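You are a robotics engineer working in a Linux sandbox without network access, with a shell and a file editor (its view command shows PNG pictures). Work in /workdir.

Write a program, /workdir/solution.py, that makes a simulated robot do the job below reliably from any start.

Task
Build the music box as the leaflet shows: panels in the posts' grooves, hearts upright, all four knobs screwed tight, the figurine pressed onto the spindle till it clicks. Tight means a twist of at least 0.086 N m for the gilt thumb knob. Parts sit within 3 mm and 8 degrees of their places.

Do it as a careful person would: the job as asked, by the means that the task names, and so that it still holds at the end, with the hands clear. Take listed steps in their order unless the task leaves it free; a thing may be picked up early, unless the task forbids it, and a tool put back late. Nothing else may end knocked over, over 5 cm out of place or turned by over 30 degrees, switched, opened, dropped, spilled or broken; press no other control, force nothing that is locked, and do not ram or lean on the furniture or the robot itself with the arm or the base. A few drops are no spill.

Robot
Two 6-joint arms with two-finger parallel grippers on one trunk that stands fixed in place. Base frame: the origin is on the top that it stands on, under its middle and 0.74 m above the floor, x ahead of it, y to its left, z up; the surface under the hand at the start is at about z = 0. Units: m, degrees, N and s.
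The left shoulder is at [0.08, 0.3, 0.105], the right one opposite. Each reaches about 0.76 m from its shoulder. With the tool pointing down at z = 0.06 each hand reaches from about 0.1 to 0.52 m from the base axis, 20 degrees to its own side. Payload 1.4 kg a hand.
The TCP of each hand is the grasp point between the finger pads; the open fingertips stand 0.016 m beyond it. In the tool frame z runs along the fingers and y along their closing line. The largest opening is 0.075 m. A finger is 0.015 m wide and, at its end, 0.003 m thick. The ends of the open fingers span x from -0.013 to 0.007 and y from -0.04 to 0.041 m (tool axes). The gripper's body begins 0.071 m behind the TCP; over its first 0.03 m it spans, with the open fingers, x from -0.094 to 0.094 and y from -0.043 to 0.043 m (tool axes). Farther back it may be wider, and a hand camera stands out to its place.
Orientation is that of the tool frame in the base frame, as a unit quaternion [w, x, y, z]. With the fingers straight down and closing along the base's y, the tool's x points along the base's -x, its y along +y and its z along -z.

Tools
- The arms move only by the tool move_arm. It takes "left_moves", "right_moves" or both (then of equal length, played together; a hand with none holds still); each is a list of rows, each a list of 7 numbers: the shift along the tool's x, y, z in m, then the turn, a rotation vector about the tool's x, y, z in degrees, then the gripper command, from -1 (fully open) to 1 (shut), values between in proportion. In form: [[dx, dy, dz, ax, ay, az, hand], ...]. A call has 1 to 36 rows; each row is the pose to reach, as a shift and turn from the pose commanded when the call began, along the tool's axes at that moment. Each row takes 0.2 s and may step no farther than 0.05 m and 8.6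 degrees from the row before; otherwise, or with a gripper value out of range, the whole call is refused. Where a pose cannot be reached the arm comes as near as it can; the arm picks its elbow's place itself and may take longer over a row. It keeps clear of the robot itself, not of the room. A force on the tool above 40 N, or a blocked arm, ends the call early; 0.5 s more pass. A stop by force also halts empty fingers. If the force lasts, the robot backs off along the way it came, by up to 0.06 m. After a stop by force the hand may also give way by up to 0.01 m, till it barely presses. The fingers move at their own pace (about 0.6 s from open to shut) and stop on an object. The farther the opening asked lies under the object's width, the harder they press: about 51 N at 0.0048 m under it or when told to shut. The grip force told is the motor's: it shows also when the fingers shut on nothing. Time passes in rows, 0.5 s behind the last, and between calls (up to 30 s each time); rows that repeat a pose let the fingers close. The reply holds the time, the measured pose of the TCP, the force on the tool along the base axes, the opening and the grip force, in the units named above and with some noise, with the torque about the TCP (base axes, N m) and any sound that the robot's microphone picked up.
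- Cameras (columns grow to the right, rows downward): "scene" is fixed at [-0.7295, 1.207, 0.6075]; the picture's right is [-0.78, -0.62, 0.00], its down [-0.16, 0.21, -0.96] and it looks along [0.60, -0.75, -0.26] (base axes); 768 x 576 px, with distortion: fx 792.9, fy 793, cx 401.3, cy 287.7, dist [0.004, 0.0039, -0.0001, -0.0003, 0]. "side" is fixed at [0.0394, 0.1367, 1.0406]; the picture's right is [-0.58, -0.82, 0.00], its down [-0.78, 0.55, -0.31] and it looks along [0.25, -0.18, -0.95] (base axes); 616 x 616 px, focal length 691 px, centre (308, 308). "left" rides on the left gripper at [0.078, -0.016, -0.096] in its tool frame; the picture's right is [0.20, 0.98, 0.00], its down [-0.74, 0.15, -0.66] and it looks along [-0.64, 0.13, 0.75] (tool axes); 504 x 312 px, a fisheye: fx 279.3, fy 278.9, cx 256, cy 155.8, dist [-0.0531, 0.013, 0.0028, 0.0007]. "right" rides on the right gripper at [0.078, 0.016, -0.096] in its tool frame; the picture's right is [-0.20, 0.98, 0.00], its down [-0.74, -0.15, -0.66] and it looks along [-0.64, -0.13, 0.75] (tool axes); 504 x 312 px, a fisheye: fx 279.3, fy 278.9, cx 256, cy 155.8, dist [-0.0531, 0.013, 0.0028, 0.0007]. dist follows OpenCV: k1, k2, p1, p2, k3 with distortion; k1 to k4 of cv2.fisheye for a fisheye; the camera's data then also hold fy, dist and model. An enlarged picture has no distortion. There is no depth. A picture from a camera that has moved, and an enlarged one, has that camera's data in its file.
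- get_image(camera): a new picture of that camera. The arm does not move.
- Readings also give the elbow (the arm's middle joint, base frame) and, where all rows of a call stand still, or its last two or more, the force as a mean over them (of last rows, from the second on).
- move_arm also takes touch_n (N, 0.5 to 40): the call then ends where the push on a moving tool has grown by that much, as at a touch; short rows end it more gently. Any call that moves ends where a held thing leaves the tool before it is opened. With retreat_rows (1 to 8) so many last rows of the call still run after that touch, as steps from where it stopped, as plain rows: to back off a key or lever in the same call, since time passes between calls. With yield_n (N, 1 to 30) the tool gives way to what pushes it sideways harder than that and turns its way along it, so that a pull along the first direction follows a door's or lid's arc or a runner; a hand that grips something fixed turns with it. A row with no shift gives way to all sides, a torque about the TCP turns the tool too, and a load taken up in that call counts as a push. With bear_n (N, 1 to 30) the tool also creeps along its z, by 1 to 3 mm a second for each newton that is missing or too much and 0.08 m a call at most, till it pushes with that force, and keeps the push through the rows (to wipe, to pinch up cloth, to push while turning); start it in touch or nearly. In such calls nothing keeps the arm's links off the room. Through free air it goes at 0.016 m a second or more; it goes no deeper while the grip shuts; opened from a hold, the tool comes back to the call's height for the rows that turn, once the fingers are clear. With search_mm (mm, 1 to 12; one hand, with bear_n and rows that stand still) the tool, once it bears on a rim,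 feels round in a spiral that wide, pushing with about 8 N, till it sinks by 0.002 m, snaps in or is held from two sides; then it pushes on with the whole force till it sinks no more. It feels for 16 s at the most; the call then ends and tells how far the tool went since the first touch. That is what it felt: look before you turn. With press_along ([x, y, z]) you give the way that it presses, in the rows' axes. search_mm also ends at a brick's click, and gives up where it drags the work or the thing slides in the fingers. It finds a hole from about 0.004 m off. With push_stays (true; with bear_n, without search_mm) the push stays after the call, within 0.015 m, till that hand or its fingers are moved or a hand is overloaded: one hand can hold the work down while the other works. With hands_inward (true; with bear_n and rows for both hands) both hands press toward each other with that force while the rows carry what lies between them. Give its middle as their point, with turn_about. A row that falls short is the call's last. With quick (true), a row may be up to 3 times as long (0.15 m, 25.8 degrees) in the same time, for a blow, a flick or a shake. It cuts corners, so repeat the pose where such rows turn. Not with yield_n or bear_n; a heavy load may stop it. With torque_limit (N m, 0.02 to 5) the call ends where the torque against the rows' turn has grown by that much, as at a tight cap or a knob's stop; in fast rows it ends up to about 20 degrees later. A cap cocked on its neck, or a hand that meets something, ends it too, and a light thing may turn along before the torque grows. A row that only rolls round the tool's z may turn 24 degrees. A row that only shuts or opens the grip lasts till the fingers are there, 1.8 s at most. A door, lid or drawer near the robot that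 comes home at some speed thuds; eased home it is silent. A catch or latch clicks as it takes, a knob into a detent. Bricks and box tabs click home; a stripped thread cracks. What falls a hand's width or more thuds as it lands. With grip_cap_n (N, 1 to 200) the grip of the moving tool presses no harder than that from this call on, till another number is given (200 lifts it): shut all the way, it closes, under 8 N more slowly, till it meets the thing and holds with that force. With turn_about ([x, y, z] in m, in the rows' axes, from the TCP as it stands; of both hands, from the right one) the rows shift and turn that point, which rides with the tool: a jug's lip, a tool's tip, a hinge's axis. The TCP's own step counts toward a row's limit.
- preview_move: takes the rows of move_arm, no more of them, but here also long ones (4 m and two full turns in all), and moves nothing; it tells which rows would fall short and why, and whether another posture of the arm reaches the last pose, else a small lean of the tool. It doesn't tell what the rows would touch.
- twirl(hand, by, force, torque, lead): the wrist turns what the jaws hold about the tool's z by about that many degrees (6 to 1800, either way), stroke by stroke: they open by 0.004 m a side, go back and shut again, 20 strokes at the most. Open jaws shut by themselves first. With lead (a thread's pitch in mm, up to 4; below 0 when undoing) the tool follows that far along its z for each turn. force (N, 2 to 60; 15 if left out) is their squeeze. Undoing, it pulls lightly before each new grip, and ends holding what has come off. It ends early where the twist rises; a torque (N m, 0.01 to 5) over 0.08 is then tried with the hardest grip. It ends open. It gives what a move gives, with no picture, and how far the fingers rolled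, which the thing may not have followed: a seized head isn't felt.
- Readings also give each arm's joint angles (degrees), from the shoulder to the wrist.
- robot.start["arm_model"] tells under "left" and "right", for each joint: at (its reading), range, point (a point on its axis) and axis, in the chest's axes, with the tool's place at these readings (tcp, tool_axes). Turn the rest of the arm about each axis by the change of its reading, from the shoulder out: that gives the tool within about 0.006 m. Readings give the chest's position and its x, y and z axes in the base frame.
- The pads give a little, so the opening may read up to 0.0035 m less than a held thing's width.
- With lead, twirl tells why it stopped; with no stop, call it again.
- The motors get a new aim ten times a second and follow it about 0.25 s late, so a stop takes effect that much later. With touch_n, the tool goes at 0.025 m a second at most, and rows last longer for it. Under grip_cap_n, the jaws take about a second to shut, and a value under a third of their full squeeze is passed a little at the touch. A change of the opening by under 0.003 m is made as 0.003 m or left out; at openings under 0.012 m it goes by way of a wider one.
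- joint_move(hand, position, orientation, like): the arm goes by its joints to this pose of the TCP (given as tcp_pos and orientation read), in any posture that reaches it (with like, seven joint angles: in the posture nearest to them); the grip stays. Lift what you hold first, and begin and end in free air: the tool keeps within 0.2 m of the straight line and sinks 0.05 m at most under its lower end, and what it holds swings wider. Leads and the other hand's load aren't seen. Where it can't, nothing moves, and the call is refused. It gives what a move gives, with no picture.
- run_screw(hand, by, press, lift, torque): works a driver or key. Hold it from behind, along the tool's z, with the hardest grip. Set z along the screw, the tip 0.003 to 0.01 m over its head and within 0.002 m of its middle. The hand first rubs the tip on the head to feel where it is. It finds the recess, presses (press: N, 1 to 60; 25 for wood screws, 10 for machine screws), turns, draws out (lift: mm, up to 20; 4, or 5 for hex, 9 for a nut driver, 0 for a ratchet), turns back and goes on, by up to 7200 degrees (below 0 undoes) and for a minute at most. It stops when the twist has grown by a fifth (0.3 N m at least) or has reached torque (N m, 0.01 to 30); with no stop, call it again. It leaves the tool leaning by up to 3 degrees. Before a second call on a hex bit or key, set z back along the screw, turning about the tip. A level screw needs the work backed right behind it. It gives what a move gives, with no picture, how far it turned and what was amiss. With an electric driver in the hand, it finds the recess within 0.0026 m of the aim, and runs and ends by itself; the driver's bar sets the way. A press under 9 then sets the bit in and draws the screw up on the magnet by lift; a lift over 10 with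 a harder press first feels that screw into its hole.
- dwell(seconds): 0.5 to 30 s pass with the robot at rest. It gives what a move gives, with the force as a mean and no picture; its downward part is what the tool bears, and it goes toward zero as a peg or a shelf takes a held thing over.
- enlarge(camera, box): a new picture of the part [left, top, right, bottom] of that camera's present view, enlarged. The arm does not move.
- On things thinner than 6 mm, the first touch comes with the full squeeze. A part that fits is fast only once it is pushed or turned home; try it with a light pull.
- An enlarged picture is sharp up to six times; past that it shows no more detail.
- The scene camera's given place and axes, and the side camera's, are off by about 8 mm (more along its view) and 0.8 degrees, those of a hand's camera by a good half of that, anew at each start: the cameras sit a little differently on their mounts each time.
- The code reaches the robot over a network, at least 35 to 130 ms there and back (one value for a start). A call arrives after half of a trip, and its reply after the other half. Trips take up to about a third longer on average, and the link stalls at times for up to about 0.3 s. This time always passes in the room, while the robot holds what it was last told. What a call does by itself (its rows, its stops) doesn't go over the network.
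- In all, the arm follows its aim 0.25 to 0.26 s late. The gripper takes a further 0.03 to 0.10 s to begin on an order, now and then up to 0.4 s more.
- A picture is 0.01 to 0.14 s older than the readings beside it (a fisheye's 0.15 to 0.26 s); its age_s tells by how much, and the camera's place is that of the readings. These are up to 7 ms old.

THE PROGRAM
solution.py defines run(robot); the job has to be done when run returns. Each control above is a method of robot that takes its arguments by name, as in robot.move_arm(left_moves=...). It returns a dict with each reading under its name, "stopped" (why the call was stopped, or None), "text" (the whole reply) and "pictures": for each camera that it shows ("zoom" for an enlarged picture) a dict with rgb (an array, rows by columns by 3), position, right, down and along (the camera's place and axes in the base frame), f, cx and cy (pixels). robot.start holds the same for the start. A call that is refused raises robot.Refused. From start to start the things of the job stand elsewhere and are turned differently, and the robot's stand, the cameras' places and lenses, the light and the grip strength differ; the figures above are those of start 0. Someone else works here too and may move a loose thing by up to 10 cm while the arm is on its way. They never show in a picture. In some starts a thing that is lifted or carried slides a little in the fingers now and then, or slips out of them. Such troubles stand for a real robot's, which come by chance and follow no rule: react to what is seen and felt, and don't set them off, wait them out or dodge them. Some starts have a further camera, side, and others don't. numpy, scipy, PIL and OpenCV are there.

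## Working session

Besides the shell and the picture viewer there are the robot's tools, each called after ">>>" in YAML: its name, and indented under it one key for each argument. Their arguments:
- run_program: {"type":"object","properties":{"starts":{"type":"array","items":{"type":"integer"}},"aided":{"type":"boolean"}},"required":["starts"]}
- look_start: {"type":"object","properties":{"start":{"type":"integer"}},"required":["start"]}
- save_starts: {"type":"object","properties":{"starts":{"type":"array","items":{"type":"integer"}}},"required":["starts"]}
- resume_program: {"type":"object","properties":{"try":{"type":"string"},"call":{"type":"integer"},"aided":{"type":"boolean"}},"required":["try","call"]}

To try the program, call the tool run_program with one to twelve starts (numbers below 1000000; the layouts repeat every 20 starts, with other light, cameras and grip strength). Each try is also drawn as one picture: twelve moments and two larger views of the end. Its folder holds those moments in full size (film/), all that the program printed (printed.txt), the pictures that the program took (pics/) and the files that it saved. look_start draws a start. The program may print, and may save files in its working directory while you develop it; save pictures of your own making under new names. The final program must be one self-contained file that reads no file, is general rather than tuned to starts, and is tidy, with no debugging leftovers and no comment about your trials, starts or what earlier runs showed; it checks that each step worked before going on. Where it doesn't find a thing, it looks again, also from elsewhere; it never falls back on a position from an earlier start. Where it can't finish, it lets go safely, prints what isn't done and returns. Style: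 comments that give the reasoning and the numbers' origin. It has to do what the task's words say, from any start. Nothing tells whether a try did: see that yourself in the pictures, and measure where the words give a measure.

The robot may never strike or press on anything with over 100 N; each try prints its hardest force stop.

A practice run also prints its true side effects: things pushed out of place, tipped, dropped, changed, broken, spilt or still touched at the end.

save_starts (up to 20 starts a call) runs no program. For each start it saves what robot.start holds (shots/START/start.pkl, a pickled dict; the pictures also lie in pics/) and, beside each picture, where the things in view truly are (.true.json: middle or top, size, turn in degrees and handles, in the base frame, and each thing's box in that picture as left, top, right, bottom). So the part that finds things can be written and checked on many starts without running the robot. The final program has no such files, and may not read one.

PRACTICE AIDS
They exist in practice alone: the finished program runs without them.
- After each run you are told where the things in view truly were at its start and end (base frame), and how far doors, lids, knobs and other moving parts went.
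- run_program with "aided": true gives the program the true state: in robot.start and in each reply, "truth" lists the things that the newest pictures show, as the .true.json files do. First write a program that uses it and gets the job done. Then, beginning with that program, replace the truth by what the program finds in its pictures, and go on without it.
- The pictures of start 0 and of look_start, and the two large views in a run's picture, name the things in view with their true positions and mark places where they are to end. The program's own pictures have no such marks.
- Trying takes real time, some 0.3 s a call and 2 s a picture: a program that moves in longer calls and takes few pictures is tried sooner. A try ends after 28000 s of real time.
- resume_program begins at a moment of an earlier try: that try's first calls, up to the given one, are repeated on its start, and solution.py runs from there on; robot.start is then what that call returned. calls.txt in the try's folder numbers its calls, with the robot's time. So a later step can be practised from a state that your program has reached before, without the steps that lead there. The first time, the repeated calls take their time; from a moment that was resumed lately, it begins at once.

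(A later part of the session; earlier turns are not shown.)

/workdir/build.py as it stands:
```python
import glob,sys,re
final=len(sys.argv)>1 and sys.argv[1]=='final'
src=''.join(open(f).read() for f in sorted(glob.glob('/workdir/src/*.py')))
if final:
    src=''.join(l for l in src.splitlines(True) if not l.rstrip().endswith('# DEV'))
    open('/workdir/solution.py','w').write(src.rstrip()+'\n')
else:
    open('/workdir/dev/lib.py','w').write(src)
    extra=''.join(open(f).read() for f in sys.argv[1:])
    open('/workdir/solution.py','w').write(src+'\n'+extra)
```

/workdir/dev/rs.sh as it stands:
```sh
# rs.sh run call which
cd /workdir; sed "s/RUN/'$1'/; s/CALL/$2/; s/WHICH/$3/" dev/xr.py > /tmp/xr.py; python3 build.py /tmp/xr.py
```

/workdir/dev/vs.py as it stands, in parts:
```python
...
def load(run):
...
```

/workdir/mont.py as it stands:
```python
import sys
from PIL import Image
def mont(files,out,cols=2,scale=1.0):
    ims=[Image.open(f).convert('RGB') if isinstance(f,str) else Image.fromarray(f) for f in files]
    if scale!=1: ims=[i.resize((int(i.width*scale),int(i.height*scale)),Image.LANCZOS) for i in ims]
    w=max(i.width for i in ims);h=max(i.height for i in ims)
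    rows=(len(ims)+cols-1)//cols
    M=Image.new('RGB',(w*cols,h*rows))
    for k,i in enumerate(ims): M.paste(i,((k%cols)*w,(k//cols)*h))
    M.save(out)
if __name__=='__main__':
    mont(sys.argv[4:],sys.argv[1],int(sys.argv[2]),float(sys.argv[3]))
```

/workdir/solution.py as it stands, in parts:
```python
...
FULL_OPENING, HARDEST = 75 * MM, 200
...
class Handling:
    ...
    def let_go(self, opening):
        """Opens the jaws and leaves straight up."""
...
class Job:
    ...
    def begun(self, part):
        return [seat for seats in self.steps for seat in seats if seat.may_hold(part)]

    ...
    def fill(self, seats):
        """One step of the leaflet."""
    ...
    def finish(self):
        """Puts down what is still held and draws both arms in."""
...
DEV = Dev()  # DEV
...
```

```bash
cd /workdir && cat src/k_job.py src/z_dev.py src/i_plan.py
```

```text
def seats_in_order():
    """The leaflet's steps. A post's grooves face its neighbours; the movement's dark block is on the right."""
    corners = list(zip(RODS, (180, 90, 0, 270)))
    return [[Seat(MOVEMENT, (0, 0, FLOOR), [-90], PIN_TOP)],
            [Seat(POST, (*at, POST_FOOT), [yaw], ROD_TOP) for at, yaw in corners],
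            [Seat(LONG_PANEL, (x, 0, FLOOR), [90], DECK_FOOT) for x in (36, -36)],
            [Seat(SHORT_PANEL, (0, y, FLOOR), [0], DECK_FOOT) for y in (48, -48)],
            [Seat(DECK, (0, 0, DECK_FOOT), [90], SPINDLE_TOP)],
            [Seat(KNOB, (*at, DECK_FOOT + 5), every(30), ROD_TOP) for at in RODS],
            [Seat(FIGURINE, (0, 0, DECK_FOOT + 16.5), [90, -90], SPINDLE_TOP)]]


class Job:
    def __init__(self, robot):
        self.cell, self.steps, self.busy = Cell(robot), seats_in_order(), None
        self.troubles = Trouble, robot.Refused, np.linalg.LinAlgError

    def begun(self, part):
        return [seat for seats in self.steps for seat in seats if seat.may_hold(part)]

    def advance(self, seats):
        """Takes one part a step nearer to one of these seats."""
        cell = self.cell
        if not self.busy:
            parts = cell.loose(seats[0].kind)
            if not parts:
                raise Trouble(f'no {seats[0].kind.name} is to be found')
            part = min(parts, key=lambda part: (not self.begun(part), part.setbacks))
            part.setbacks += 1
            arm, grip, width, T, seat = plan(cell, part, self.begun(part) or seats)
            self.busy = Handling(cell, arm, part)
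            if self.begun(part):
                self.busy.drive_home(T, seat, grip, width)
            else:
                self.busy.pick(grip, width)
            part.setbacks -= 1
        if self.busy.arm.held:
            *_, T, seat = plan(cell, self.busy.part, seats, self.busy.arm)
            if seat:
                self.busy.insert(T, seat)
            else:
                self.busy.put_down(T)
        self.busy = None

    def recover(self, trouble):
        """Gets the hand clear, and seeks its part if that has been lost."""
        handling, lost = self.busy, isinstance(trouble, Lost)
        arm, part = handling.arm, handling.part
        arm.relax()
        if arm.held:
            part.T = arm.tool() @ inv(arm.held[1])
            lost = lost or not arm.holds()
            if lost or self.begun(part):
                arm.held = None
                arm.fingers(min(arm.gripped + 10 * MM, FULL_OPENING))
        self.busy = handling if arm.held else None
        with contextlib.suppress(Trouble):
            handling.lift()
        if lost:
            self.cell.find_again(part)

    def fill(self, seats):
        """One step of the leaflet."""
        failures = 0
        for _ in range(12 + 6 * len(seats)):
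            free = [seat for seat in seats if not seat.part]
            if not free or failures > 4 + len(seats):
                break
            DEV.save(self.cell, self.steps) if not self.busy else None  # DEV
            try:
                self.advance(free)
            except self.troubles as trouble:
                print('Setback:', trouble)
                DEV.log('!! trouble', repr(trouble))  # DEV
                failures += 1
                if self.busy:
                    with contextlib.suppress(*self.troubles):
                        self.recover(trouble)
        return all(seat.part for seat in seats)

    def finish(self):
        """Puts down what is still held and draws both arms in."""
        for arm in self.cell.arms:
            with contextlib.suppress(*self.troubles):
                if arm.held:
                    Handling(self.cell, arm, arm.held[0]).put_aside()
            with contextlib.suppress(*self.troubles):
                self.cell.park(arm)


def run(robot):
    DEV.on, robot = True, Counted(robot)  # DEV
    job = Job(robot)
    with contextlib.suppress(*job.troubles):
        job.cell.take_stock()
    # A later step would shut in what an earlier one has left undone, so the job ends there.
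    done = all(job.fill(seats) for seats in job.steps)
    job.finish()
    undone = [seat.kind.name for seats in job.steps for seat in seats if not seat.part]
    print('The music box is built.' if done else 'Not built in: ' + ', '.join(undone))
import pickle, time  # DEV
np.set_printoptions(precision=1, suppress=True, linewidth=200)  # DEV
class Dev:  # DEV
    views = []  # DEV
    on = False  # DEV
    def saw(self, view, expected):  # DEV
        d = gap(expected, view.T)  # DEV
        view.n = len(self.views)  # DEV
        self.views.append(dict(f=view.f, cx=view.centre[0] + .5, cy=view.centre[1] + .5, T=view.T, tool=view.tool, width=view.width, hand=view.hand.name, located=view.information is not None, link=view.hand.link.copy(), x=view.hand.x.copy(), mount=view.hand.camera_on_tool(), surprise=d, board=view.board_colour, held=[(view.hand.held[0].kind.name, T) for s, T in view.carried]))  # DEV
        if self.on: pickle.dump(self.views, open('views.pkl', 'wb'))  # DEV
    def log(self, *a):  # DEV
        if self.on: print('[%d]' % (len(self.views) - 1), *a, file=open('log.txt', 'a'))  # DEV
DEV = Dev()  # DEV
def _lead(arm, way, path):  # DEV
    if DEV.on: print(arm.name, int(bool(arm.held)), *['%.2f' % v for v in np.r_[way, (arm.aim - arm.motor) / DEG, arm.motor / DEG, (path[-1] - path[-2]) / DEG, arm.bias / DEG, arm.lead(arm.link, way) / DEG]], file=open('lead.txt', 'a'))  # DEV
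DEV.lead = _lead  # DEV
class Counted:  # DEV
    def __init__(self, robot, n=0): self.r, self.n, self.start, self.Refused = robot, n, robot.start, robot.Refused  # DEV
    def __getattr__(self, name):  # DEV
        def call(**k):  # DEV
            out = getattr(self.r, name)(**k); self.n += 1; return out  # DEV
        return call  # DEV
def _save(c, groups):  # DEV
    seats = [s for g in groups for s in g]  # DEV
    d = dict(arms=[{k: v for k, v in a.__dict__.items() if k not in ('robot', 'held')} for a in c.arms], parts=[(p.kind.name, p.T, seats.index(p.seat) if p.seat else None, p.stand) for p in c.parts], held=[a.held and (c.parts.index(a.held[0]), a.held[1]) for a in c.arms], stands=c.stands, plinth=c.plinth, start=c.robot.start)  # DEV
    pickle.dump(d, open('state%d.pkl' % c.robot.n, 'wb')); DEV.log('state', c.robot.n)  # DEV
def _load(robot, groups, run, n):  # DEV
    d = pickle.load(open('/workdir/runs/%s/state%d.pkl' % (run, n), 'rb')); robot = Counted(robot, n); robot.start = d['start']  # DEV
    c = Cell(robot); c.stands, c.plinth, c.surveyed = d['stands'], d['plinth'], True; seats = [s for g in groups for s in g]  # DEV
    for name, T, s, *st in d['parts']:  # DEV
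        p = Part({k.name: k for k in NEEDED}[name], T); c.parts.append(p); p.stand = st[0] if st else None  # DEV
        if s is not None: p.seat = seats[s]; seats[s].part = p  # DEV
    for a, e, h in zip(c.arms, d['arms'], d['held']): a.__dict__.update(e); a.held = h and (c.parts[h[0]], h[1])  # DEV
    return c  # DEV
DEV.save, DEV.load = _save, _load  # DEV

# ---------------------------------------------------------------------------------------------
# Which hand takes a part, and how. Where no one grip suits both where the part lies and where it
# belongs, it is put down on the board in between: stood up, turned, or passed to the other hand.

RISE = 30 * MM  # the hand comes down on a part, and leaves it, straight over this height
JAW_GAP = {True: 2 * MM, False: 6 * MM}  # each jaw's distance from the part, in the box and outside
REGRIP = 4.0  # the cost of putting a part down; a lean of 45 degrees costs 1


class Seat:
    """A part's place in the box. `entry` is the height at which its guide takes it."""

    def __init__(self, kind, place, yaws, entry):
        self.kind, self.entry, self.part = kind, entry * MM, None
        self.poses = (spin(2, np.array(yaws) * DEG, np.array(place) * MM)[:, None] @ kind.twins).reshape(-1, 4, 4)
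        self.rise = self.entry - place[2] * MM + 12 * MM

    def may_hold(self, part):
        """Whether this seat's thread or snap may have taken the part, which then must not be lifted."""
        off = part.T[:3, 3] - self.poses[0][:3, 3]
        return self.kind is part.kind in (KNOB, FIGURINE) and norm(off[:2]) < 4 * MM and part.T[2, 3] < self.entry - 1 * MM

    def nearest(self, plinth, T):
        """The right pose that is turned least from T."""
        poses = plinth @ self.poses
        return poses[norm(gap(poses, T)[:, 3:]).argmin()]


def grip_costs(arm, places, grips, rise, least, most=55 * DEG):
    """Per place and grip: the cost of the tool's lean and of joints near their ends."""
    leans = np.arccos(np.clip(-places[:, 2, :3] @ grips[:, :3, 2].T, -1, 1))
    level = abs(places[:, 2, :3] @ grips[:, :3, 1].T) < np.sin(25 * DEG)
    p, g = np.nonzero(level & (leans < most))
    cost = np.full(leans.shape, np.inf)
    for k in range(0, len(p), 50000):
        i, j = p[k:k + 50000], g[k:k + 50000]
        T = places[i] @ grips[j]
        solve = arm.solve if len(p) < 20000 else arm.solve_roughly
        spare = np.minimum(slack(solve(T)), slack(solve(moved(T, rise * EZ))))
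        cost[i, j] = np.where(spare > least, (leans[i, j] / (45 * DEG)) ** 2 + np.clip(1 - spare / (15 * DEG), 0, 1), np.inf)
    return cost


def crowding(cost, place, grips, openings, room, wary=None):
    """Adds to one place's grip costs for want of room round the hand."""
    for opening in set(openings):
        mine = np.flatnonzero(np.isfinite(cost) & (openings == opening))
        T, points = place @ grips[mine], hand_points(round(opening / MM))
        cost[mine] += np.where(room.clearance(apply(T, points), CLOSE).min(1, initial=1) < 0.5 * MM, np.inf, 0)
        if wary:
            cost[mine] += 0.1 * (wary.clearance(apply(T, points), 6 * MM) < 0).sum(1).clip(0, 9)


def resting_places(part, room, rng):
    """Poses on free spots of the board: upright, or lying as the part does now."""
    kind = part.kind
    spots = np.c_[rng.uniform(-1, 1, (600, 2)) * (MAT_HALF - kind.shape.radius - 10 * MM), np.full(600, MAT_Z + 1e-4)]
    free = spots[room.clearance(spots, round(kind.shape.radius + 0.012, 3)) > 0]
    chosen = []
    for spot in sorted(free, key=lambda spot: room.clearance(spot, 0.07) < 0):
        if all(norm(spot - other) > 0.05 for other in chosen):
            chosen.append(spot)
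    rests = [kind.grounded(twin) for twin in kind.twins[:1 + (kind is POST)]]
    if kind.nearest_rest(part.T)[2, 2] < 0.9 and (kind is not POST or abs(part.T[2, 2]) < 0.9):
        rests.append(kind.nearest_rest(part.T))
    if kind is KNOB and part.T[2, 2] < -0.5:
        rests[1] = kind.rests[1]  # one that stands on its head is laid on its side first
    if kind is FIGURINE and part.T[2, 2] < 0.9:
        # Near the board the hand cannot lean far enough to stand it right up. It topples at about
        # 45 degrees, so from 16 it drops onto its base.
        rests[0] = kind.grounded(pose(rot(-16 * DEG * unit(np.cross(EZ, part.T[2, :3])))))
    return np.reshape([spin(2, every(15) * DEG, spot) @ rest for rest in rests for spot in chosen[:24]], (-1, 4, 4))


def plan(cell, part, seats, holder=None):
    """The next step on a part's cheapest way to one of the seats: the arm, the grip and its
    width, the pose to put the part in, and the seat if it is one."""
    kind, arms = part.kind, cell.arms
    grips, widths, extra = kind.grips, kind.widths, kind.costs
    if holder:
        grips, widths, extra = np.r_[grips, [holder.held[1]]], np.r_[widths, holder.gripped], np.r_[extra, 0]
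    least = (1 if holder else 3) * DEG
    rooms = [cell.room(arm, [part], part.middle, PARKED) for arm in arms]
    wary = [cell.room(arm, [part], None, PARKED) for arm in arms]

    def costs_at(place, rise, in_box):
        cost = np.array([grip_costs(arm, place[None], grips, rise, least, (42 if in_box else 55) * DEG)[0] for arm in arms])
        for a in range(2):
            crowding(cost[a], place, grips, widths + 2 * JAW_GAP[in_box], rooms[a], wary[a])
        return cost

    goals = [(cell.plinth @ T, seat) for seat in seats for T in seat.poses]
    # A knob must also be turned through a good stroke from there.
    turns = spin(2, np.array([0, -60, -120] if kind is KNOB else [0]) * DEG)
    put = np.array([2 * np.max([costs_at(T @ turn, max(seat.rise, RISE), True) for turn in turns], 0) + extra
                    for T, seat in goals])
    if holder:
        take = np.full(put.shape[1:], np.inf)
        take[arms.index(holder), -1] = 0
    elif seats[0].may_hold(part):
        take = np.zeros(put.shape[1:])
    else:
        take = costs_at(part.T, RISE, False)

    def step(onward):
        k, a, g = np.unravel_index((onward + take).argmin(), onward.shape)
        return onward[k, a, g] + take[a, g], k, a, g

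    total, k, a, g = step(put)
    goal = goals[k]
    worth_trying = total > REGRIP + 2 and kind not in IN_STAND and not seats[0].may_hold(part)
    places = resting_places(part, rooms[0], cell.rng) if worth_trying else []
    if len(places):
        cost = np.stack([grip_costs(arm, places, grips, RISE, 7 * DEG) for arm in arms], 1).astype(np.float32)
        for rest in np.unique(places[:, 2].round(5), axis=0):
            mine = abs(places[:, 2] - rest).max(1) < 1e-4
            low = [(apply(G, hand_points(round(w / MM))) @ rest[:3]).min() + rest[3] < MAT_Z + 1 * MM
                   for G, w in zip(grips, widths)]
            cost[np.ix_(mine, [0, 1], low)] = np.inf
        checked = set()
        for _ in range(80):
            # Backwards from the seats: the least cost onward from each place, by up to three regrips.
            again = cost.copy()
            again[..., len(kind.grips):] = np.inf
            in_hand, chain = [put.min(0)], []
            for _ in range(3):
                lying_there = (again + in_hand[-1]).min((1, 2)) + REGRIP
                in_hand.append(np.minimum(in_hand[0], (cost + lying_there[:, None, None]).min(0)))
                chain.append(lying_there)
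            best, p, b, h = step(cost + lying_there[:, None, None])
            used, at = [p], p
            for level in (2, 1):
                c, i = np.unravel_index((again[at] + in_hand[level]).argmin(), take.shape)
                if in_hand[level][c, i] < in_hand[0][c, i]:
                    at = (cost[:, c, i] + chain[level - 1]).argmin()
                    used.append(at)
            if best >= total:
                break
            if checked >= set(used):
                total, a, g, goal = best, b, h, (places[p], None)
                break
            # The room round a place is only checked once a plan uses it.
            for p in set(used) - checked:
                checked.add(p)
                for c in range(2):
                    crowding(cost[p, c], places[p], grips, widths + 2 * JAW_GAP[False], rooms[c], wary[c])
    if not np.isfinite(total):
        raise Trouble(f'no grip on the {kind.name} leads to its place')
    DEV.log('== plan', kind.name, arms[a].name, '%.1f' % total, 'seat' if goal[1] else 'regrip', 'lean %.0f > %.0f' % tuple(angle_between((P @ grips[g])[:3, 2], -EZ) / DEG for P in (part.T, goal[0])), 't=%d' % max(arm.reply['t'] for arm in arms))  # DEV
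    return arms[a], grips[g], widths[g], *goal
```

```bash
cd /workdir && cat src/f_room.py src/h_cell.py
```

```text
# ---------------------------------------------------------------------------------------------
# Room to move. Everything is approached from above, so a map of heights is enough.

CELL = 2 * MM
MAP_ORIGIN, MAP_SIZE = np.array([-0.5, -0.9]), np.array([500, 900])
MAP_X, MAP_Y = (MAP_ORIGIN[k] + (np.arange(MAP_SIZE[k]) + 0.5) * CELL for k in (0, 1))
CLOSE, WIDE = 2 * MM, 14 * MM  # margins: where the fingers work, and on the way
SAFE_HEIGHT = 85 * MM  # over a post or the figurine that stands on the board


def ground(p):
    return np.where((abs(p[..., :2]) < MAT_HALF).all(-1), MAT_Z, 0.0)


class Room:
    def __init__(self, heights, things):
        self.heights = heights.copy()
        for shape, T in things:
            for rings in shape.solids:
                corners = apply(T, rings.reshape(-1, 3))
                cells = np.int32(((corners[:, :2] - MAP_ORIGIN) / CELL - 0.5)[:, ::-1] * 16)
                x, y, w, h = cv2.boundingRect(cells // 16)
                patch = self.heights[max(y, 0):y + h + 1, max(x, 0):x + w + 1]
                top = np.zeros_like(patch)
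                if patch.size:
                    cv2.fillConvexPoly(top, cv2.convexHull(cells - np.int32([max(x, 0), max(y, 0)]) * 16),
                                       float(corners[:, 2].max()), cv2.LINE_8, 4)
                np.maximum(patch, top, out=patch)
        self.grown = {}

    def clearance(self, points, margin):
        """The points' heights above whatever lies within `margin` of them sideways."""
        if margin not in self.grown:
            size = 2 * int(round(margin / CELL)) + 1
            self.grown[margin] = cv2.dilate(self.heights, cv2.getStructuringElement(cv2.MORPH_ELLIPSE, (size, size)))
        cell = np.clip(((points[..., :2] - MAP_ORIGIN) / CELL).astype(int), 0, MAP_SIZE - 1)
        return points[..., 2] - self.grown[margin][cell[..., 0], cell[..., 1]]

    def spare(self, T, points, margin):
        """Per tool pose: by how much all points clear the margin; below zero they do not."""
        return self.clearance(apply(T, points), margin).min(-1) - 0.6 * margin


def route(arm, goal, room, points, rng):
    """Joint angles to pass on the way to `goal`, or None: the straight way if it has room, else
    the best of some hundred ways over two raised or random postures."""
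    start = arm.link
    ends = arm.frames(np.array([start, goal]))[6]
    # An end may lie within a margin; the way then has to leave it within the first centimetres.
    inside = np.minimum(room.spare(ends, points, CLOSE), 0) - 0.5 * MM
    travel = np.array([1, 1, 1, 0.7, 0.6, 0.4])

    def cost(way):
        way = np.array([start, *way])
        lengths = abs(np.diff(way, axis=0) * travel).max(1)
        q = np.vstack([np.linspace(a, b, int(n / (1.2 * DEG)) + 2) for a, b, n in zip(way, way[1:], lengths)])
        T = arm.frames(q)[6]
        floor = (inside * (norm(T[:, None, :3, 3] - ends[:, :3, 3]) < 0.05)).min(1)
        if any((room.spare(T[::n], points, CLOSE) < floor[::n]).any() for n in (4, 1)):
            return np.inf, np.inf
        # A loose part may have been moved since it was seen, so low flight counts as cramped too.
        under_way = norm(T[:, None, :2, 3] - ends[:, :2, 3]).min(1) > 0.04
        low = np.clip((SAFE_HEIGHT - apply(T, points)[..., 2].min(1)) / 0.05, 0, 1) * under_way
        cramped = np.clip(-room.spare(T, points, WIDE) / WIDE, 0, 1).sum() + 0.5 * low.sum()
        return lengths.sum() + 0.25 * cramped, cramped

    best, (least, cramped) = [goal], cost([goal])
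    for k in range(400):
        if cramped < 0.5 or (k > 60 and np.isfinite(least)):
            break
        raised = arm.solve(moved(ends, np.c_[rng.normal(0, k * 0.2 * MM, (2, 2)), rng.uniform(0, 0.09, 2)]))
        raised += rng.normal(0, min(k, 150) * 0.1 * DEG, (2, 6)) * (k % 2)
        way = [*np.clip(raised, LOW + 2 * DEG, HIGH - 2 * DEG), goal]
        if min(q[2] for q in way) > 24 * DEG and (trial := cost(way))[0] < least:
            best, (least, cramped) = way, trial
    return best if np.isfinite(least) else None


def viewpoints(arm, point, distance, room, points, rng, avoid=(), steep=55 * DEG):
    """Postures, the best first, in which the camera sees a point from about this distance and
    elevation, clear of the fingers and from another side than the eyes in `avoid`."""
    n = 6000
    outward = np.arctan2(*(point - arm.x[:3])[1::-1])
    R = (spin(2, outward + rng.normal(0, 0.3, n)) @ spin(1, -rng.uniform(-25, 55, n) * DEG)
         @ spin(0, rng.normal(0, 0.2, n)) @ spin(2, rng.uniform(-125, 125, n) * DEG) @ DOWN)
    # The fingertips show near the picture's middle; the part above them is free.
    ray = unit(np.c_[rng.uniform(-0.25, 0.25, n), rng.uniform(-0.55, -0.25, n), np.ones(n)])
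    reach = distance * rng.uniform(0.85, 1.6, n)
    camera = arm.camera_on_tool()
    T = pose(p=point - apply(R, apply(camera, ray * reach[:, None])[:, None])[:, 0]) @ R
    q = arm.solve(T)
    back = unit((T @ camera)[:, :3, 3] - point)
    cost = (2 * abs(np.log(reach / distance)) + abs(np.arcsin(back[:, 2]) - steep) * 1.5
            + 0.4 * abs(q - arm.link).max(1))
    for eye in avoid:
        cost += 3 * np.maximum(45 * DEG - angle_between(back, eye - point), 0)
    order = [k for k in np.argsort(cost) if slack(q[k]) > 4 * DEG][:1200]
    sight = point + back[order, None] * np.linspace(0.02, 0.8 * distance, 30)[:, None]
    cost = cost[order] + 1.5 * (room.clearance(sight, CLOSE).min(1) < 0)
    cost[room.spare(T[order], points, WIDE) < 0] = np.inf
    return [q[order[k]] for k in np.argsort(cost)[:8] if np.isfinite(cost[k])]

# ---------------------------------------------------------------------------------------------
# The work cell: both arms, what is known to stand where, and moves that keep clear of it.

PARKED = np.array([-30, -15, 90, 75, 90, 0]) * DEG  # drawn in and turned to its own side
JOINT_SPEED = np.array([30, 25, 30, 40, 40, 60]) * DEG
NEEDED = {DECK: 1, MOVEMENT: 1, LONG_PANEL: 2, SHORT_PANEL: 2, FIGURINE: 1, POST: 4, KNOB: 4}


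# Panels are sought in their stands first; a bare one has been dropped.
FAMILIES = [list(IN_STAND.values()), [DECK], [MOVEMENT], [FIGURINE], [POST], [KNOB], list(IN_STAND)]
BARE = {in_stand: kind for kind, in_stand in IN_STAND.items()}


class Part:
    def __init__(self, kind, T):
        self.kind, self.T, self.seat = BARE.get(kind, kind), T, None
        self.stand = T if kind in BARE else None
        self.setbacks = 0

    @property
    def middle(self):
        return apply(self.T, self.kind.shape.middle[None])[0]


class Cell:
    def __init__(self, robot):
        self.robot = robot
        self.rng = np.random.default_rng(0)
        self.arms = [Arm(robot, name) for name in ('right', 'left')]
        self.parts, self.stands, self.eyes = [], [], []
        self.plinth = pose()
        self.surveyed = False

    def things(self, without=()):
        held = [arm.held[0] for arm in self.arms if arm.held]
        stands = self.stands + [p.stand for p in self.parts if p.stand is not None]
        return ([(PLINTH, self.plinth)] + [(STAND, T) for T in stands]
                + [(p.kind.shape, p.T) for p in self.parts if p not in held and p not in without])

    def floor(self):
        """What a part may lie on."""
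        heights = ground(np.stack(np.meshgrid(MAP_X, MAP_Y, indexing='ij'), -1))
        return Room(heights.astype(np.float32), self.things(without=self.parts))

    def room(self, arm, without=(), near=None, other_at=None):
        """The room for one arm. Cloths lie beyond the board's ends; they are disregarded right
        round a part that has to be fetched from there."""
        x, y = MAP_X[:, None], MAP_Y[None]
        heights = np.where((abs(x) < MAT_HALF[0]) & (abs(y) < MAT_HALF[1]), MAT_Z, 0)
        if not self.surveyed:
            heights = np.maximum(heights, 0.095)  # no part is taller
        cloth = 0.115 * (abs(y) > MAT_HALF[1] + 0.03) * (x < 1)
        if near is not None:
            cloth = cloth * (np.hypot(x - near[0], y - near[1]) > 0.2)
        leaflet = np.clip((x - LEAFLET_FOOT + 0.006) * np.tan(60 * DEG), 0, 0.28) * (abs(y) < LEAFLET_HALF + 0.005)
        heights = np.maximum(np.maximum(heights, cloth), leaflet)
        other = self.arms[arm is self.arms[0]]
        trunk = arm.x[:3] - arm.foot[:3, 3]
        joints = np.array([f[:3, 3] for f in other.frames(other.link if other_at is None else other_at)])
        for (cx, cy, _), radius in [(trunk, 0.065), (arm.x[:3], 0.055), *[(p, 0.06) for p in joints], (joints[6], 0.11)]:
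            heights = np.where(np.hypot(x - cx, y - cy) < radius, 1, heights)
        return Room(heights.astype(np.float32), self.things(without))

    def outline(self, arm):
        """Points on the hand and on what it holds, in the tool's frame."""
        points = hand_points(round(max(arm.width, arm.opening) / MM))
        if arm.held:
            part, grip = arm.held
            shape = part.kind.shape
            points = np.vstack([points, apply(inv(grip), np.vstack([shape.corners[::3], shape.skin[:150]]))])
        return points

    def travel(self, arm, goals, room):
        """Takes an arm to the first of these postures that it has a way to."""
        arm.regain_aim()
        for goal in goals:
            way = route(arm, goal, room, self.outline(arm), self.rng)
            if way:
                way = np.array([arm.link, *way])
                times = np.r_[0, np.cumsum((abs(np.diff(way, axis=0)) / JOINT_SPEED).max(1) + 1e-6)]
                rows = np.transpose([np.interp(eased_shares(times[-1]) * times[-1], times, q) for q in way.T])
                arm.bias /= 2
                stopped = arm.follow(rows, learn=0)
                if stopped:
                    raise Trouble(f'the {arm.name} arm stopped on its way: {stopped}')
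                return
        raise Trouble(f'the {arm.name} arm finds no way')

    def park(self, arm):
        if abs(arm.link - PARKED).max() > 8 * DEG:
            self.travel(arm, [PARKED], self.room(arm, near=arm.tool()[:3, 3]))

    def use(self, arm):
        """Makes way for one arm by parking the other."""
        self.park(self.arms[arm is self.arms[0]])
        return arm

    def nearer_arm(self, point):
        return min(self.arms, key=lambda arm: norm(point[:2] - arm.x[:2]))

    def go_and_look(self, arm, point, distance, avoid=(), steep=55 * DEG):
        """Takes a camera to where it sees a point well, and gives a wide picture."""
        self.use(arm)
        room = self.room(arm)
        for factor in (1, 1.2, 1.4):
            sights = viewpoints(arm, point, factor * distance, room, self.outline(arm), self.rng, avoid, steep)
            if sights:
                break
        self.travel(arm, sights, self.room(arm, near=arm.tool()[:3, 3]))
        return arm.look()

    # ----- finding

    def survey(self):
        """Wide pictures of the board and the table round it, from other places than last time.
        They also calibrate the arms."""
        views = []
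        for arm in self.arms:
            for x, y in ((0, 0.3), (0.08, 0.42), (-0.1, 0.4), (-0.12, 0.2), (0.08, 0.22), (-0.17, 0.04), (0.05, 0.06)):
                point = np.array([x, -arm.side * y, MAT_Z])
                with contextlib.suppress(Trouble):
                    views.append(self.go_and_look(arm, point, 0.25, self.eyes[-28:], 62 * DEG))
                    self.eyes.append(views[-1].eye)
        return views

    def inspect(self, point, radius, sides=2):
        """Close pictures of a place, from different sides."""
        arm, views = self.nearer_arm(point), []
        for _ in range(sides):
            self.go_and_look(arm, point, 0.17, [view.eye for view in views])
            views.append(arm.look(point, radius))
        return views

    def missing(self, kind):
        kind = BARE.get(kind, kind)
        return NEEDED[kind] - sum(part.kind is kind for part in self.parts)

    def take_in(self, views, around=(0, 0), radius=1.0):
        """Adds the missing parts that the views show. A faint one is looked at closely."""
        for family in FAMILIES:
            count = sum(map(self.missing, family))
            if not count:
                continue
            for score, T, kind in search(family, count, views, self.things(), self.floor(), self.rng, around, radius):
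                middle = apply(T, kind.shape.middle[None])[0]
                DEV.log('found', kind.name, '%.2f' % score, middle / MM)  # DEV
                if score < SURE:
                    close = self.inspect(middle, 2 * kind.shape.radius + 0.02)
                    again = (*best_fit(kind, T, showing(close + views, middle, self.things()), 2, kind.lookalikes), kind)
                    afresh = search(family, 1, close, self.things(), self.floor(), self.rng, middle, 0.04)
                    score, T, kind = max([again, *afresh], key=lambda result: result[0])
                    DEV.log('  closely %.2f' % score)  # DEV
                if score > LIKELY and self.missing(kind):
                    self.parts.append(Part(kind, T))

    def find_again(self, part):
        """Forgets a part's pose and seeks it: round where it was, then everywhere."""
        point = np.r_[part.middle[:2], MAT_Z]
        self.parts.remove(part)
        views = []
        for count, distance in ((2, 0.22), (3, 0.3)):
            for _ in range(count):
                with contextlib.suppress(Trouble):
                    views.append(self.go_and_look(self.nearer_arm(point), point, distance, [v.eye for v in views], 62 * DEG))
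            self.take_in(views, point, distance * 0.7)
            if not self.missing(part.kind):
                return
        self.take_in(views + self.survey())

    def loose(self, kind):
        """The parts of a kind that are still to be built in; seeks them if none is known."""
        if all(part.seat for part in self.parts if part.kind is kind):
            self.take_in(self.survey())
        return [part for part in self.parts if part.kind is kind and not part.seat]

    def fit_plinth(self, views, doubt):
        things = self.things()[1:]
        seen = [(view, [fingers_in(view), *things, *view.carried]) for view in views]
        return fit(PLINTH, self.plinth, seen, np.diag((doubt * np.array([1, 1, 0.3, 2, 2, 8])) ** 2))[0]

    def take_stock(self):
        views = []
        for arm in self.arms:
            arm.regain_aim()
            views.append(arm.look())
            self.eyes.append(views[-1].eye)
        for _ in range(2):
            views += self.survey()
            self.take_in(views)
            if not any(map(self.missing, NEEDED)):
                break
        self.surveyed = True
        self.plinth = self.fit_plinth([view for view, _ in showing(views, FLOOR * MM * EZ, [], 6)], 1 * MM)
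        DEV.log('plinth', gap(pose(), self.plinth) / spread(MM, DEG))  # DEV
```

```bash
cd /workdir && cat > dev/xr.py <<'E'
def run(robot):
    DEV.on=True
    now=robot.start
    robot.start=pickle.load(open('/workdir/runs/%s/state%d.pkl'%(RUN,CALL),'rb'))['start']
    job=Job(robot);job.cell=DEV.load(robot,job.steps,RUN,CALL)
    for a in job.cell.arms: a.grip_cap=a.grip_cap or HARDEST
    for a in job.cell.arms:
        if a.held and job.begun(a.held[0]):
            p=a.held[0];s=job.begun(p)[0];p.T=s.poses[0];Handling(job.cell,a,p).let_go(.034);p.seat,s.part=s,p
    done=all(job.fill(job.steps[k]) for k in WHICH)
    job.finish();print(done)
E
sed -i 's#s/RUN/'"'"'$1'"'"'/; s/CALL/$2/#s/RUN/'"'"'$1'"'"'/g; s/CALL/$2/g#' dev/rs.sh; cat dev/rs.sh; sh dev/rs.sh 020_start2 475 "(5,6)"; tail -12 solution.py
```

```text
# rs.sh run call which
cd /workdir; sed "s/RUN/'$1'/g; s/CALL/$2/g; s/WHICH/$3/" dev/xr.py > /tmp/xr.py; python3 build.py /tmp/xr.py

def run(robot):
    DEV.on=True
    now=robot.start
    robot.start=pickle.load(open('/workdir/runs/%s/state%d.pkl'%('020_start2',475),'rb'))['start']
    job=Job(robot);job.cell=DEV.load(robot,job.steps,'020_start2',475)
    for a in job.cell.arms: a.grip_cap=a.grip_cap or HARDEST
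    for a in job.cell.arms:
        if a.held and job.begun(a.held[0]):
            p=a.held[0];s=job.begun(p)[0];p.T=s.poses[0];Handling(job.cell,a,p).let_go(.034);p.seat,s.part=s,p
    done=all(job.fill(job.steps[k]) for k in (5,6))
    job.finish();print(done)
```

>>> resume_program:
  try: "020_start2"
  call: 475
  aided: true

```text
start 2: the program ran to its end; ended at 1908 s after 399 calls; force stops 0; side effects: none; picture: runs/024_start2/film.png
truly, at the start (base frame, m): musical movement middle [0.368, 0.098, 0.054], turned -108.0 degrees; grooved corner post middle [0.268, 0.05, 0.043], turned 93.0 degrees; grooved corner post middle [0.392, -0.161, 0.043], turned -91.0 degrees; grooved corner post middle [0.143, -0.062, 0.043], turned -148.0 degrees; grooved corner post middle [0.152, 0.058, 0.043], turned -113.0 degrees; long striped panel middle [0.37, 0.24, 0.041], turned -90.0 degrees; long striped panel middle [0.31, 0.24, 0.041], turned -90.0 degrees; short striped panel middle [0.25, 0.24, 0.041], turned -90.0 degrees; short striped panel middle [0.19, 0.24, 0.041], turned -90.0 degrees; music box deck middle [0.335, -0.295, 0.027], turned -90.0 degrees; gilt thumb knob middle [0.22, -0.22, 0.028], turned -90.0 degrees; gilt thumb knob middle [0.22, -0.275, 0.028], turned -90.0 degrees; gilt thumb knob middle [0.22, -0.33, 0.028], turned -90.0 degrees; gilt thumb knob middle [0.22, -0.385, 0.028], turned -90.0 degrees; turntable figurine middle [0.285, -0.41, 0.034], turned -46.0 degrees; pink baby t-shirt middle [0.218, 0.476, 0.034], its own corners (two of the hem, then the upper outer ends) [[0.17, 0.437, 0.002], [0.201, 0.454, 0.002], [0.298, 0.425, 0.006], [0.181, 0.566, 0.001]], the middle of its top edge [0.298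, 0.519, 0.008], 23% lying open
truly, at the end (base frame, m): musical movement middle [0.295, -0.069, 0.067], turned -90.0 degrees; grooved corner post middle [0.259, -0.118, 0.053], turned -1.0 degrees; grooved corner post middle [0.331, -0.022, 0.053], turned 180.0 degrees; grooved corner post middle [0.259, -0.022, 0.053], turned -90.0 degrees; short striped panel middle [0.295, -0.022, 0.054], turned 0.0 degrees; music box deck middle [0.295, -0.07, 0.086], turned -90.0 degrees; gilt thumb knob middle [0.26, -0.021, 0.093], turned 25.0 degrees; gilt thumb knob middle [0.331, -0.118, 0.093], turned 58.0 degrees; gilt thumb knob middle [0.259, -0.117, 0.093], turned 104.0 degrees; gilt thumb knob middle [0.308, -0.241, 0.028], turned -49.0 degrees; turntable figurine middle [0.286, -0.41, 0.034], turned -46.0 degrees; pink baby t-shirt middle [0.218, 0.476, 0.034], its own corners (two of the hem, then the upper outer ends) [[0.17, 0.437, 0.002], [0.201, 0.454, 0.002], [0.298, 0.425, 0.006], [0.181, 0.566, 0.001]], the middle of its top edge [0.298, 0.519, 0.008], 23% lying open; rose-print napkin middle [0.24, -0.623, 0.018], its own corners [[0.209, -0.555, 0.001], [0.115, -0.649, 0.003], [0.35, -0.651, 0.001], [0.315, -0.547, 0.002]], 27% lying open; music box plinth middle [0.296, -0.07, 0.055], turned -90.0 degrees; blue project board middle [0.295, -0.07, 0.015], turned -90.0 degrees
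Setback: the knob is not seen where it was
Setback: no grip on the knob leads to its place
Setback: no grip on the knob leads to its place
Setback: no grip on the knob leads to its place
Setback: no grip on the knob leads to its place
Setback: no grip on the knob leads to its place
Setback: no grip on the knob leads to its place
Setback: no grip on the knob leads to its place
Setback: no grip on the knob leads to its place
False
```

```bash
cd /workdir/runs/024_start2 && cut -c1-200 log.txt | grep -v -e 'settled after' -e plinth | head -150
```

```text
[-1] state 475
[-1] == plan knob right 0.3 seat lean 15 > 15 t=1012
[0] spot knob 0.06 [ 1.   2.   1.9 -5.5  0.2 -2.2]
[0] !! trouble Lost('the knob is not seen where it was')
[19] state 520
[19] == plan knob right 0.2 seat lean 6 > 15 t=1113
[20] spot knob 0.66 [-0.5 -1.3  2.4 -8.   6.7  0. ]
[20] closed 18.9 of 19.8 50.0
[21] feel 0.65 [-1.1 -0.2  0.8  0.6 -0.7 -0.3]
[21] == plan knob right 0.2 seat lean 16 > 14 t=1142
[22] feel 0.61 [-0.2 -0.1  0.4  0.1  0.1 -0. ]
[23] not settled [-5.9 -5.1 -8.1 -1.8  1.2 -0.1]
[23] engage: sank -7.6 off [-6.7 -6.  -1.2  0.4 -0. ] [-2.6 -1.4 19.8]
[23] engage: sank -9.8 off [-6.8 -6.3 -1.3  0.5  0.9] [-2.3 -2.1 20.7]
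[23] engage: sank -10.0 off [-7.  -6.9 -1.5  0.5  1. ] [-0.3  0.8 17.1]
[23] engage: sank -8.6 off [-7.4 -8.9 -1.8  0.4  1. ] [-1.1 -1.7 20. ]
[24] feel 0.60 [ 1.   0.1 -0.4 -0.4  9.4  0.2]
[25] not settled [-5.9 -7.8 -7.2 -1.4  0.9 -0.4]
[25] engage: sank -8.6 off [-7.2 -8.8 -1.   0.3 -0.3] [-1.1 -2.7 17.5]
[25] engage: sank -9.8 off [ -6.8 -10.2  -1.5   0.3   0.1] [ 0.9 -0.8 17.8]
[25] engage: sank -6.9 off [ -6.5 -15.   -2.4  -0.4  -0.2] [ 0.6  0.2 15.2]
[25] engage: sank -5.3 off [ -6.6 -17.4  -2.8  -0.9  -0. ] [-1.4 -0.5 15.6]
[26] feel 0.35 [ 0.8 -0.3 -0.2 -0.1  9.   0. ]
[27] not settled [-4.6 -8.3 -7.  -2.2  0.7 -0.7]
[27] engage: sank -7.9 off [ -5.1 -10.6  -2.8  -0.6  -0.4] [-1.3 -1.8 16.6]
[27] engage: sank -8.6 off [ -4.9 -13.1  -3.4  -1.2   0.3] [-0.5 -3.7 18.3]
[27] engage: sank -5.7 off [ -4.  -18.5  -4.7  -2.   -0.1] [-1.2 -1.  14.5]
[27] engage: sank -3.9 off [ -3.2 -21.1  -4.8  -2.2  -0.4] [-1.1 -0.4 11.7]
[28] feel 0.34 [-1.  -0.2 -0.2  0.1 -4.5 -0. ]
[29] not settled [ -0.7 -12.9  -5.9  -3.5  -0.5  -0.7]
[29] engage: sank -7.9 off [ -1.9 -15.   -3.3  -1.5  -0.7] [-1.8 -1.  15.4]
[29] engage: sank -1.6 off [  1.1 -23.6  -5.5  -3.1  -0.8] [1.3 1.6 8.2]
[29] engage: sank 3.1 off [  2.7 -25.6  -5.6  -4.2  -0.9] [-0.8  3.6  6.5]
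[29] span 40.0 -164.0 height 88.12321929864278
[29] not settled [ 2.   5.1  4.1  1.1 -0.4 -0. ]
[30] seen 0.64 [-0.3  0.6 -0.6 -1.4 -0.8  2.3]
[30] tighten 2.7035466706178473 stopped in row 3 (right hand): the torque grew by the amount asked; the commanded pose is now the measured one [-0.02, 0.14, -0.26]
[30] last [0.04, 0.0, 0.25] 30.3
[31] seen 0.45 [-0.1 -0.1 -0.4  0.5 -1.4 -2.6]
[31] state 683
[31] == plan knob right 0.3 seat lean 11 > 15 t=1453
[32] spot knob 0.66 [-0.5 -0.6  0.9 -5.   1.7 -5.7]
[32] closed 18.6 of 19.8 50.1
[33] feel 0.65 [ 0.7 -0.3  0.1 -0.1 -0.8 -0.1]
[33] == plan knob right 0.2 seat lean 16 > 15 t=1468
[34] feel 0.58 [-0.1 -0.1  0.3 -0.   0.3 -0. ]
[35] engage: sank 3.2 off [ 0.3  0.1  0.4 -0.7 -0.1] [-1.9 -1.2  2.8]
[35] span 58.00000000000001 -168.0 height 88.02956380077852
[36] seen 0.70 [-0.7  0.6 -0.4 -1.6 -0.2  0.9]
[36] tighten 12.020095250167168 stopped in row 4 (right hand): the torque grew by the amount asked; the commanded pose is now the measured one [0.03, -0.01, -0.13]
[36] last [0.13, -0.04, 0.22] 30.6
[37] seen 0.62 [-1.   0.1  0.   0.3 -1.   0.7]
[37] state 756
[37] == plan knob right 0.4 seat lean 14 > 15 t=1618
[38] spot knob 0.51 [-0.2  0.   0.7 -0.6 -1.5  6.4]
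[38] closed 18.9 of 19.8 49.6
[39] feel 0.61 [ 0.1 -0.4 -0.1  0.  -0.8 -0.2]
[39] == plan knob right 0.4 seat lean 16 > 14 t=1629
[40] feel 0.65 [-0.1 -0.   0.1  0.   0.1 -0. ]
[41] engage: sank 2.8 off [ 0.9 -0.8 -0.1 -0.2  0.1] [-0.9 -3.  -0.4]
[41] span 48.0 -178.0 height 88.43331244314616
[42] seen 0.53 [-0.7  0.3 -0.8 -1.4 -0.3 -4. ]
[42] tighten 5.080151346436379 stopped in row 3 (right hand): the torque grew by the amount asked; the commanded pose is now the measured one [0.01, -0.01, -0.29]
[42] not settled [ 1.1  3.1  0.   1.  -0.7 -2.4]
[42] last [0.13, 0.0, 0.22] 28.4
[43] seen 0.54 [-0.3  0.7  0.3  0.9 -1.   4.2]
[43] state 835
[57] found knob 0.38 [  13.  -170.6   26.3]
[61]   closely 0.56
[61] !! trouble Trouble('no grip on the knob leads to its place')
[61] state 873
[61] !! trouble Trouble('no grip on the knob leads to its place')
[61] state 873
[61] !! trouble Trouble('no grip on the knob leads to its place')
[61] state 873
[61] !! trouble Trouble('no grip on the knob leads to its place')
[61] state 873
[61] !! trouble Trouble('no grip on the knob leads to its place')
[61] state 873
[61] !! trouble Trouble('no grip on the knob leads to its place')
[61] state 873
[61] !! trouble Trouble('no grip on the knob leads to its place')
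[61] state 873
[61] !! trouble Trouble('no grip on the knob leads to its place')
```

View /workdir/runs/024_start2/film.png

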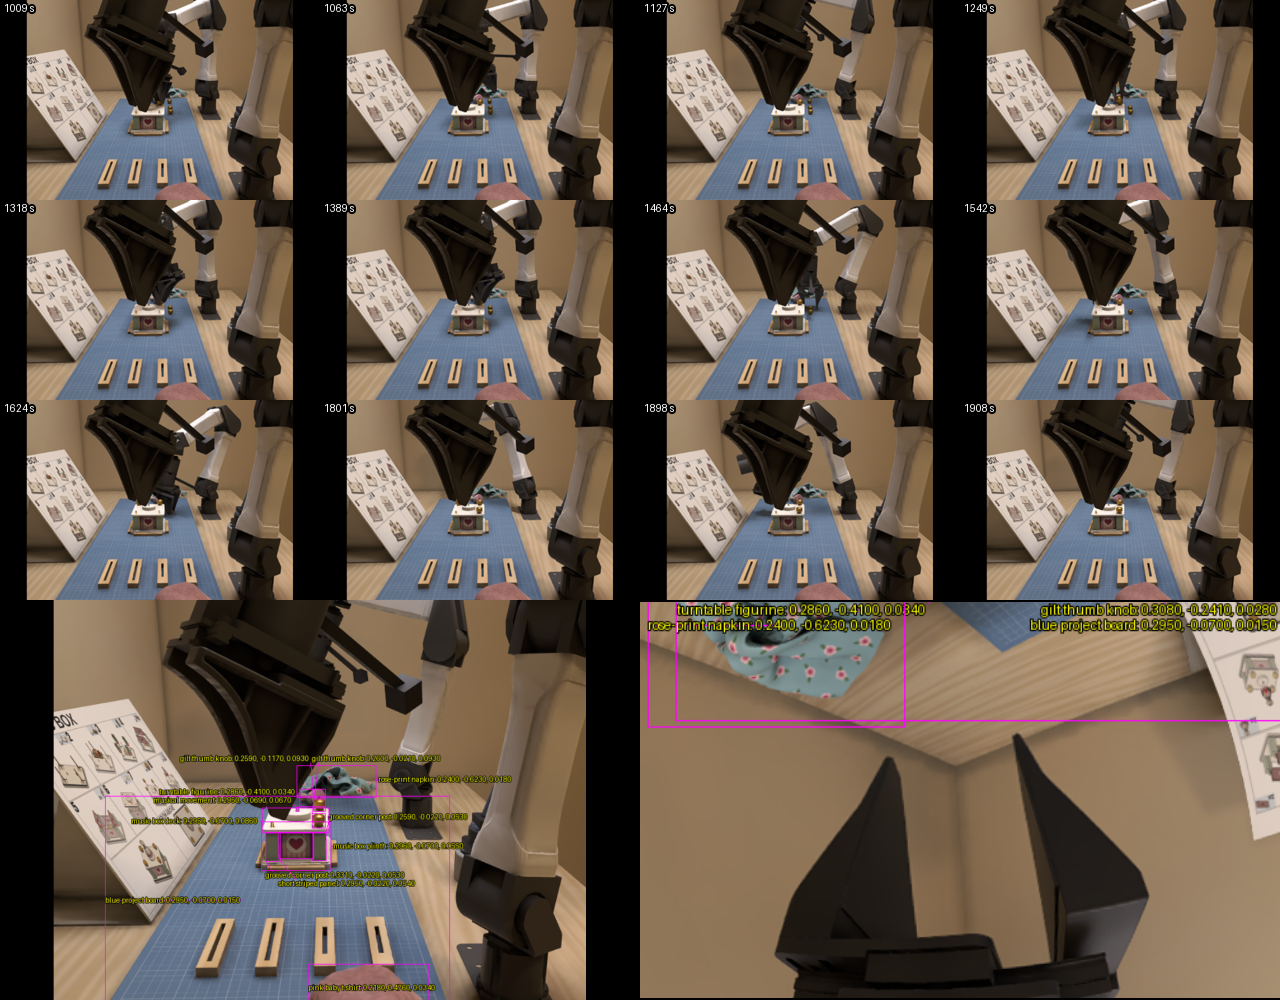

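```bash
cd /workdir && cat dev/vs.py | head -60; cat dev/ed.py; python3 - <<'E'
import pickle,numpy as np
np.set_printoptions(precision=3,suppress=True)
d=pickle.load(open('runs/024_start2/state873.pkl','rb'))
for n,T,s,st in d['parts']:
    if n in('knob','figurine'): print(n,s,T[:3,3],T[:3,2])
E
ls runs/024_start2/pics | wc -l; python3 mont.py v/m.png 4 0.6 $(ls runs/024_start2/pics/*zoom.png | sed -n '1p;23p;24p;26p;30p;31p;32p;59p;60p;61p;62p')
```

```text
import pickle,glob,sys,numpy as np,cv2
sys.path.insert(0,'/workdir');sys.path.insert(0,'/workdir/dev')
from lib import *
def load(run):
    d='/workdir/runs/'+run if not run.startswith('/') else run
    vs=pickle.load(open(d+'/views.pkl','rb'));fs=sorted(glob.glob(d+'/pics/*_zoom.png'),key=lambda f:int(f.split('/')[-1].split('_')[0]))[-len(vs):]
    class L:
        meta=vs;files=fs
        def __len__(s): return len(vs)
        def __getitem__(s,k):
            m=vs[k];v=View(dict(rgb=cv2.imread(fs[k])[...,::-1],f=m['f'],cx=m['cx'],cy=m['cy']),m['T']);v.tool=m['tool'];v.board_colour=m.get('board',v.board_colour);v.width=m['width'];v.m=m;v.carried=[];v.n=k;v.name=m['hand'];v.information=np.eye(6) if m['located'] else None;return v
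    return L()
def sheet(ims,cols,out,labels=None):
    ims=[i.copy() for i in ims]
    for k,i in enumerate(ims):
        if labels is not None: cv2.putText(i,str(labels[k]),(4,16),0,0.55,(255,255,0),2)
    while len(ims)%cols: ims.append(np.zeros_like(ims[0]))
    cv2.imwrite('/workdir/v/'+out,np.vstack([np.hstack(ims[i:i+cols]) for i in range(0,len(ims),cols)])[...,::-1])
def draw(view,items,im=None,z=1,col=((255,255,0),(0,255,255))):
    im=cv2.resize(view.rgb,None,fx=z,fy=z,interpolation=cv2.INTER_CUBIC) if im is None else im
    for shape,T in items:
        to=apply(inv(T),view.eye[None])[0]-shape.edge
        l,r=(shape.left*to).sum(1)>0,(shape.right*to).sum(1)>0
        for m,c in ((l!=r,col[0]),(l&r&shape.sharp,col[1])):
            P=apply(T,shape.edge[m]);ok=unhidden(view,P,items)
            for a,b in zip(view.project(P[ok]-0.25*shape.run[m][ok]@T[:3,:3].T),view.project(P[ok]+0.25*shape.run[m][ok]@T[:3,:3].T)):
                cv2.line(im,tuple(np.int32(((a+.5)*z-.5)*16)),tuple(np.int32(((b+.5)*z-.5)*16)),c,1,cv2.LINE_AA,4)
    return im
def objective(shape,T,views,sig):
    s=n=0
    for v,o in views:
        Tv=T(v) if callable(T) else T;sh=shape(v) if callable(shape) else shape
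        P,w,ac,pl,st,sc=edge_matches(v,sh,Tv,o,3*sig)
        off=pl-(v.project(apply(Tv,P))*ac).sum(1,keepdims=True)
        s+=w@np.log(0.15+(st*np.exp(-.5*(off/max(sig*sc,0.8))**2)).max(1));n+=w.sum()
    return s/n
def dims(make,d,T,views,doubt,steps=(1,0.5,0.25,0.1),fixed=()):
    d=dict(d)
    for st in steps:
        sig=max(st*0.7,0.25)*MM
        for rep in range(2):
            if doubt is not None: T,_,sc=fit(make(**d),T,views,np.diag(doubt**2),max(st*3,1)*MM)
            best=objective(make(**d),T,views,sig)
            for k in d:
                if k in fixed: continue
                for sg in (1,-1):
                    mv=False
                    while True:
                        e=dict(d);e[k]=round(e[k]+sg*st,2)
                        try:o=objective(make(**e),T,views,sig)
                        except Exception as x:break
                        if not o>best+1e-4:break
                        d,best,mv=e,o,True
                    if mv:break
    if doubt is not None:print('T',T[:3,3]/MM,rotvec(T[:3,:3])/DEG,'found %.2f'%sc)
    print(d,'%.3f'%best);return d,T
def crop(view,im,shape,T,size=400,z=1):
    uv=(view.project(apply(T,shape.corners))+.5)*z;c=(uv.min(0)+uv.max(0))/2;h=np.ptp(uv,axis=0).max()*0.56
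    s=size/2/h;M=np.array([[s,0,size/2-s*c[0]],[0,s,size/2-s*c[1]]]);return cv2.warpAffine(im,M,(size,size),flags=cv2.INTER_LINEAR)
def show(views,shape,T,out,cols=4,size=380):
def sub(f,a,b,n=1):
    f='/workdir/src/'+f if '/' not in f else f
    s=open(f).read();assert s.count(a)>=1,(f,a[:60]);assert n!=1 or s.count(a)==1,('many',f,a[:60]);open(f,'w').write(s.replace(a,b))
def between(f,a,b,new):
    f='/workdir/src/'+f if '/' not in f else f
    s=open(f).read();i=s.index(a);j=s.index(b,i+1) if b else len(s);open(f,'w').write(s[:i]+new+s[j:])
figurine None [-0.031 -0.318  0.04 ] [ 0.684 -0.708 -0.173]
knob 12 [-0.036 -0.048  0.083] [-0.023 -0.007  1.   ]
knob 11 [ 0.035 -0.048  0.083] [-0.017 -0.004  1.   ]
knob 13 [-0.035  0.049  0.084] [-0.017 -0.014  1.   ]
knob None [ 0.005 -0.177  0.028] [ 0.766  0.643 -0.017]
126
```

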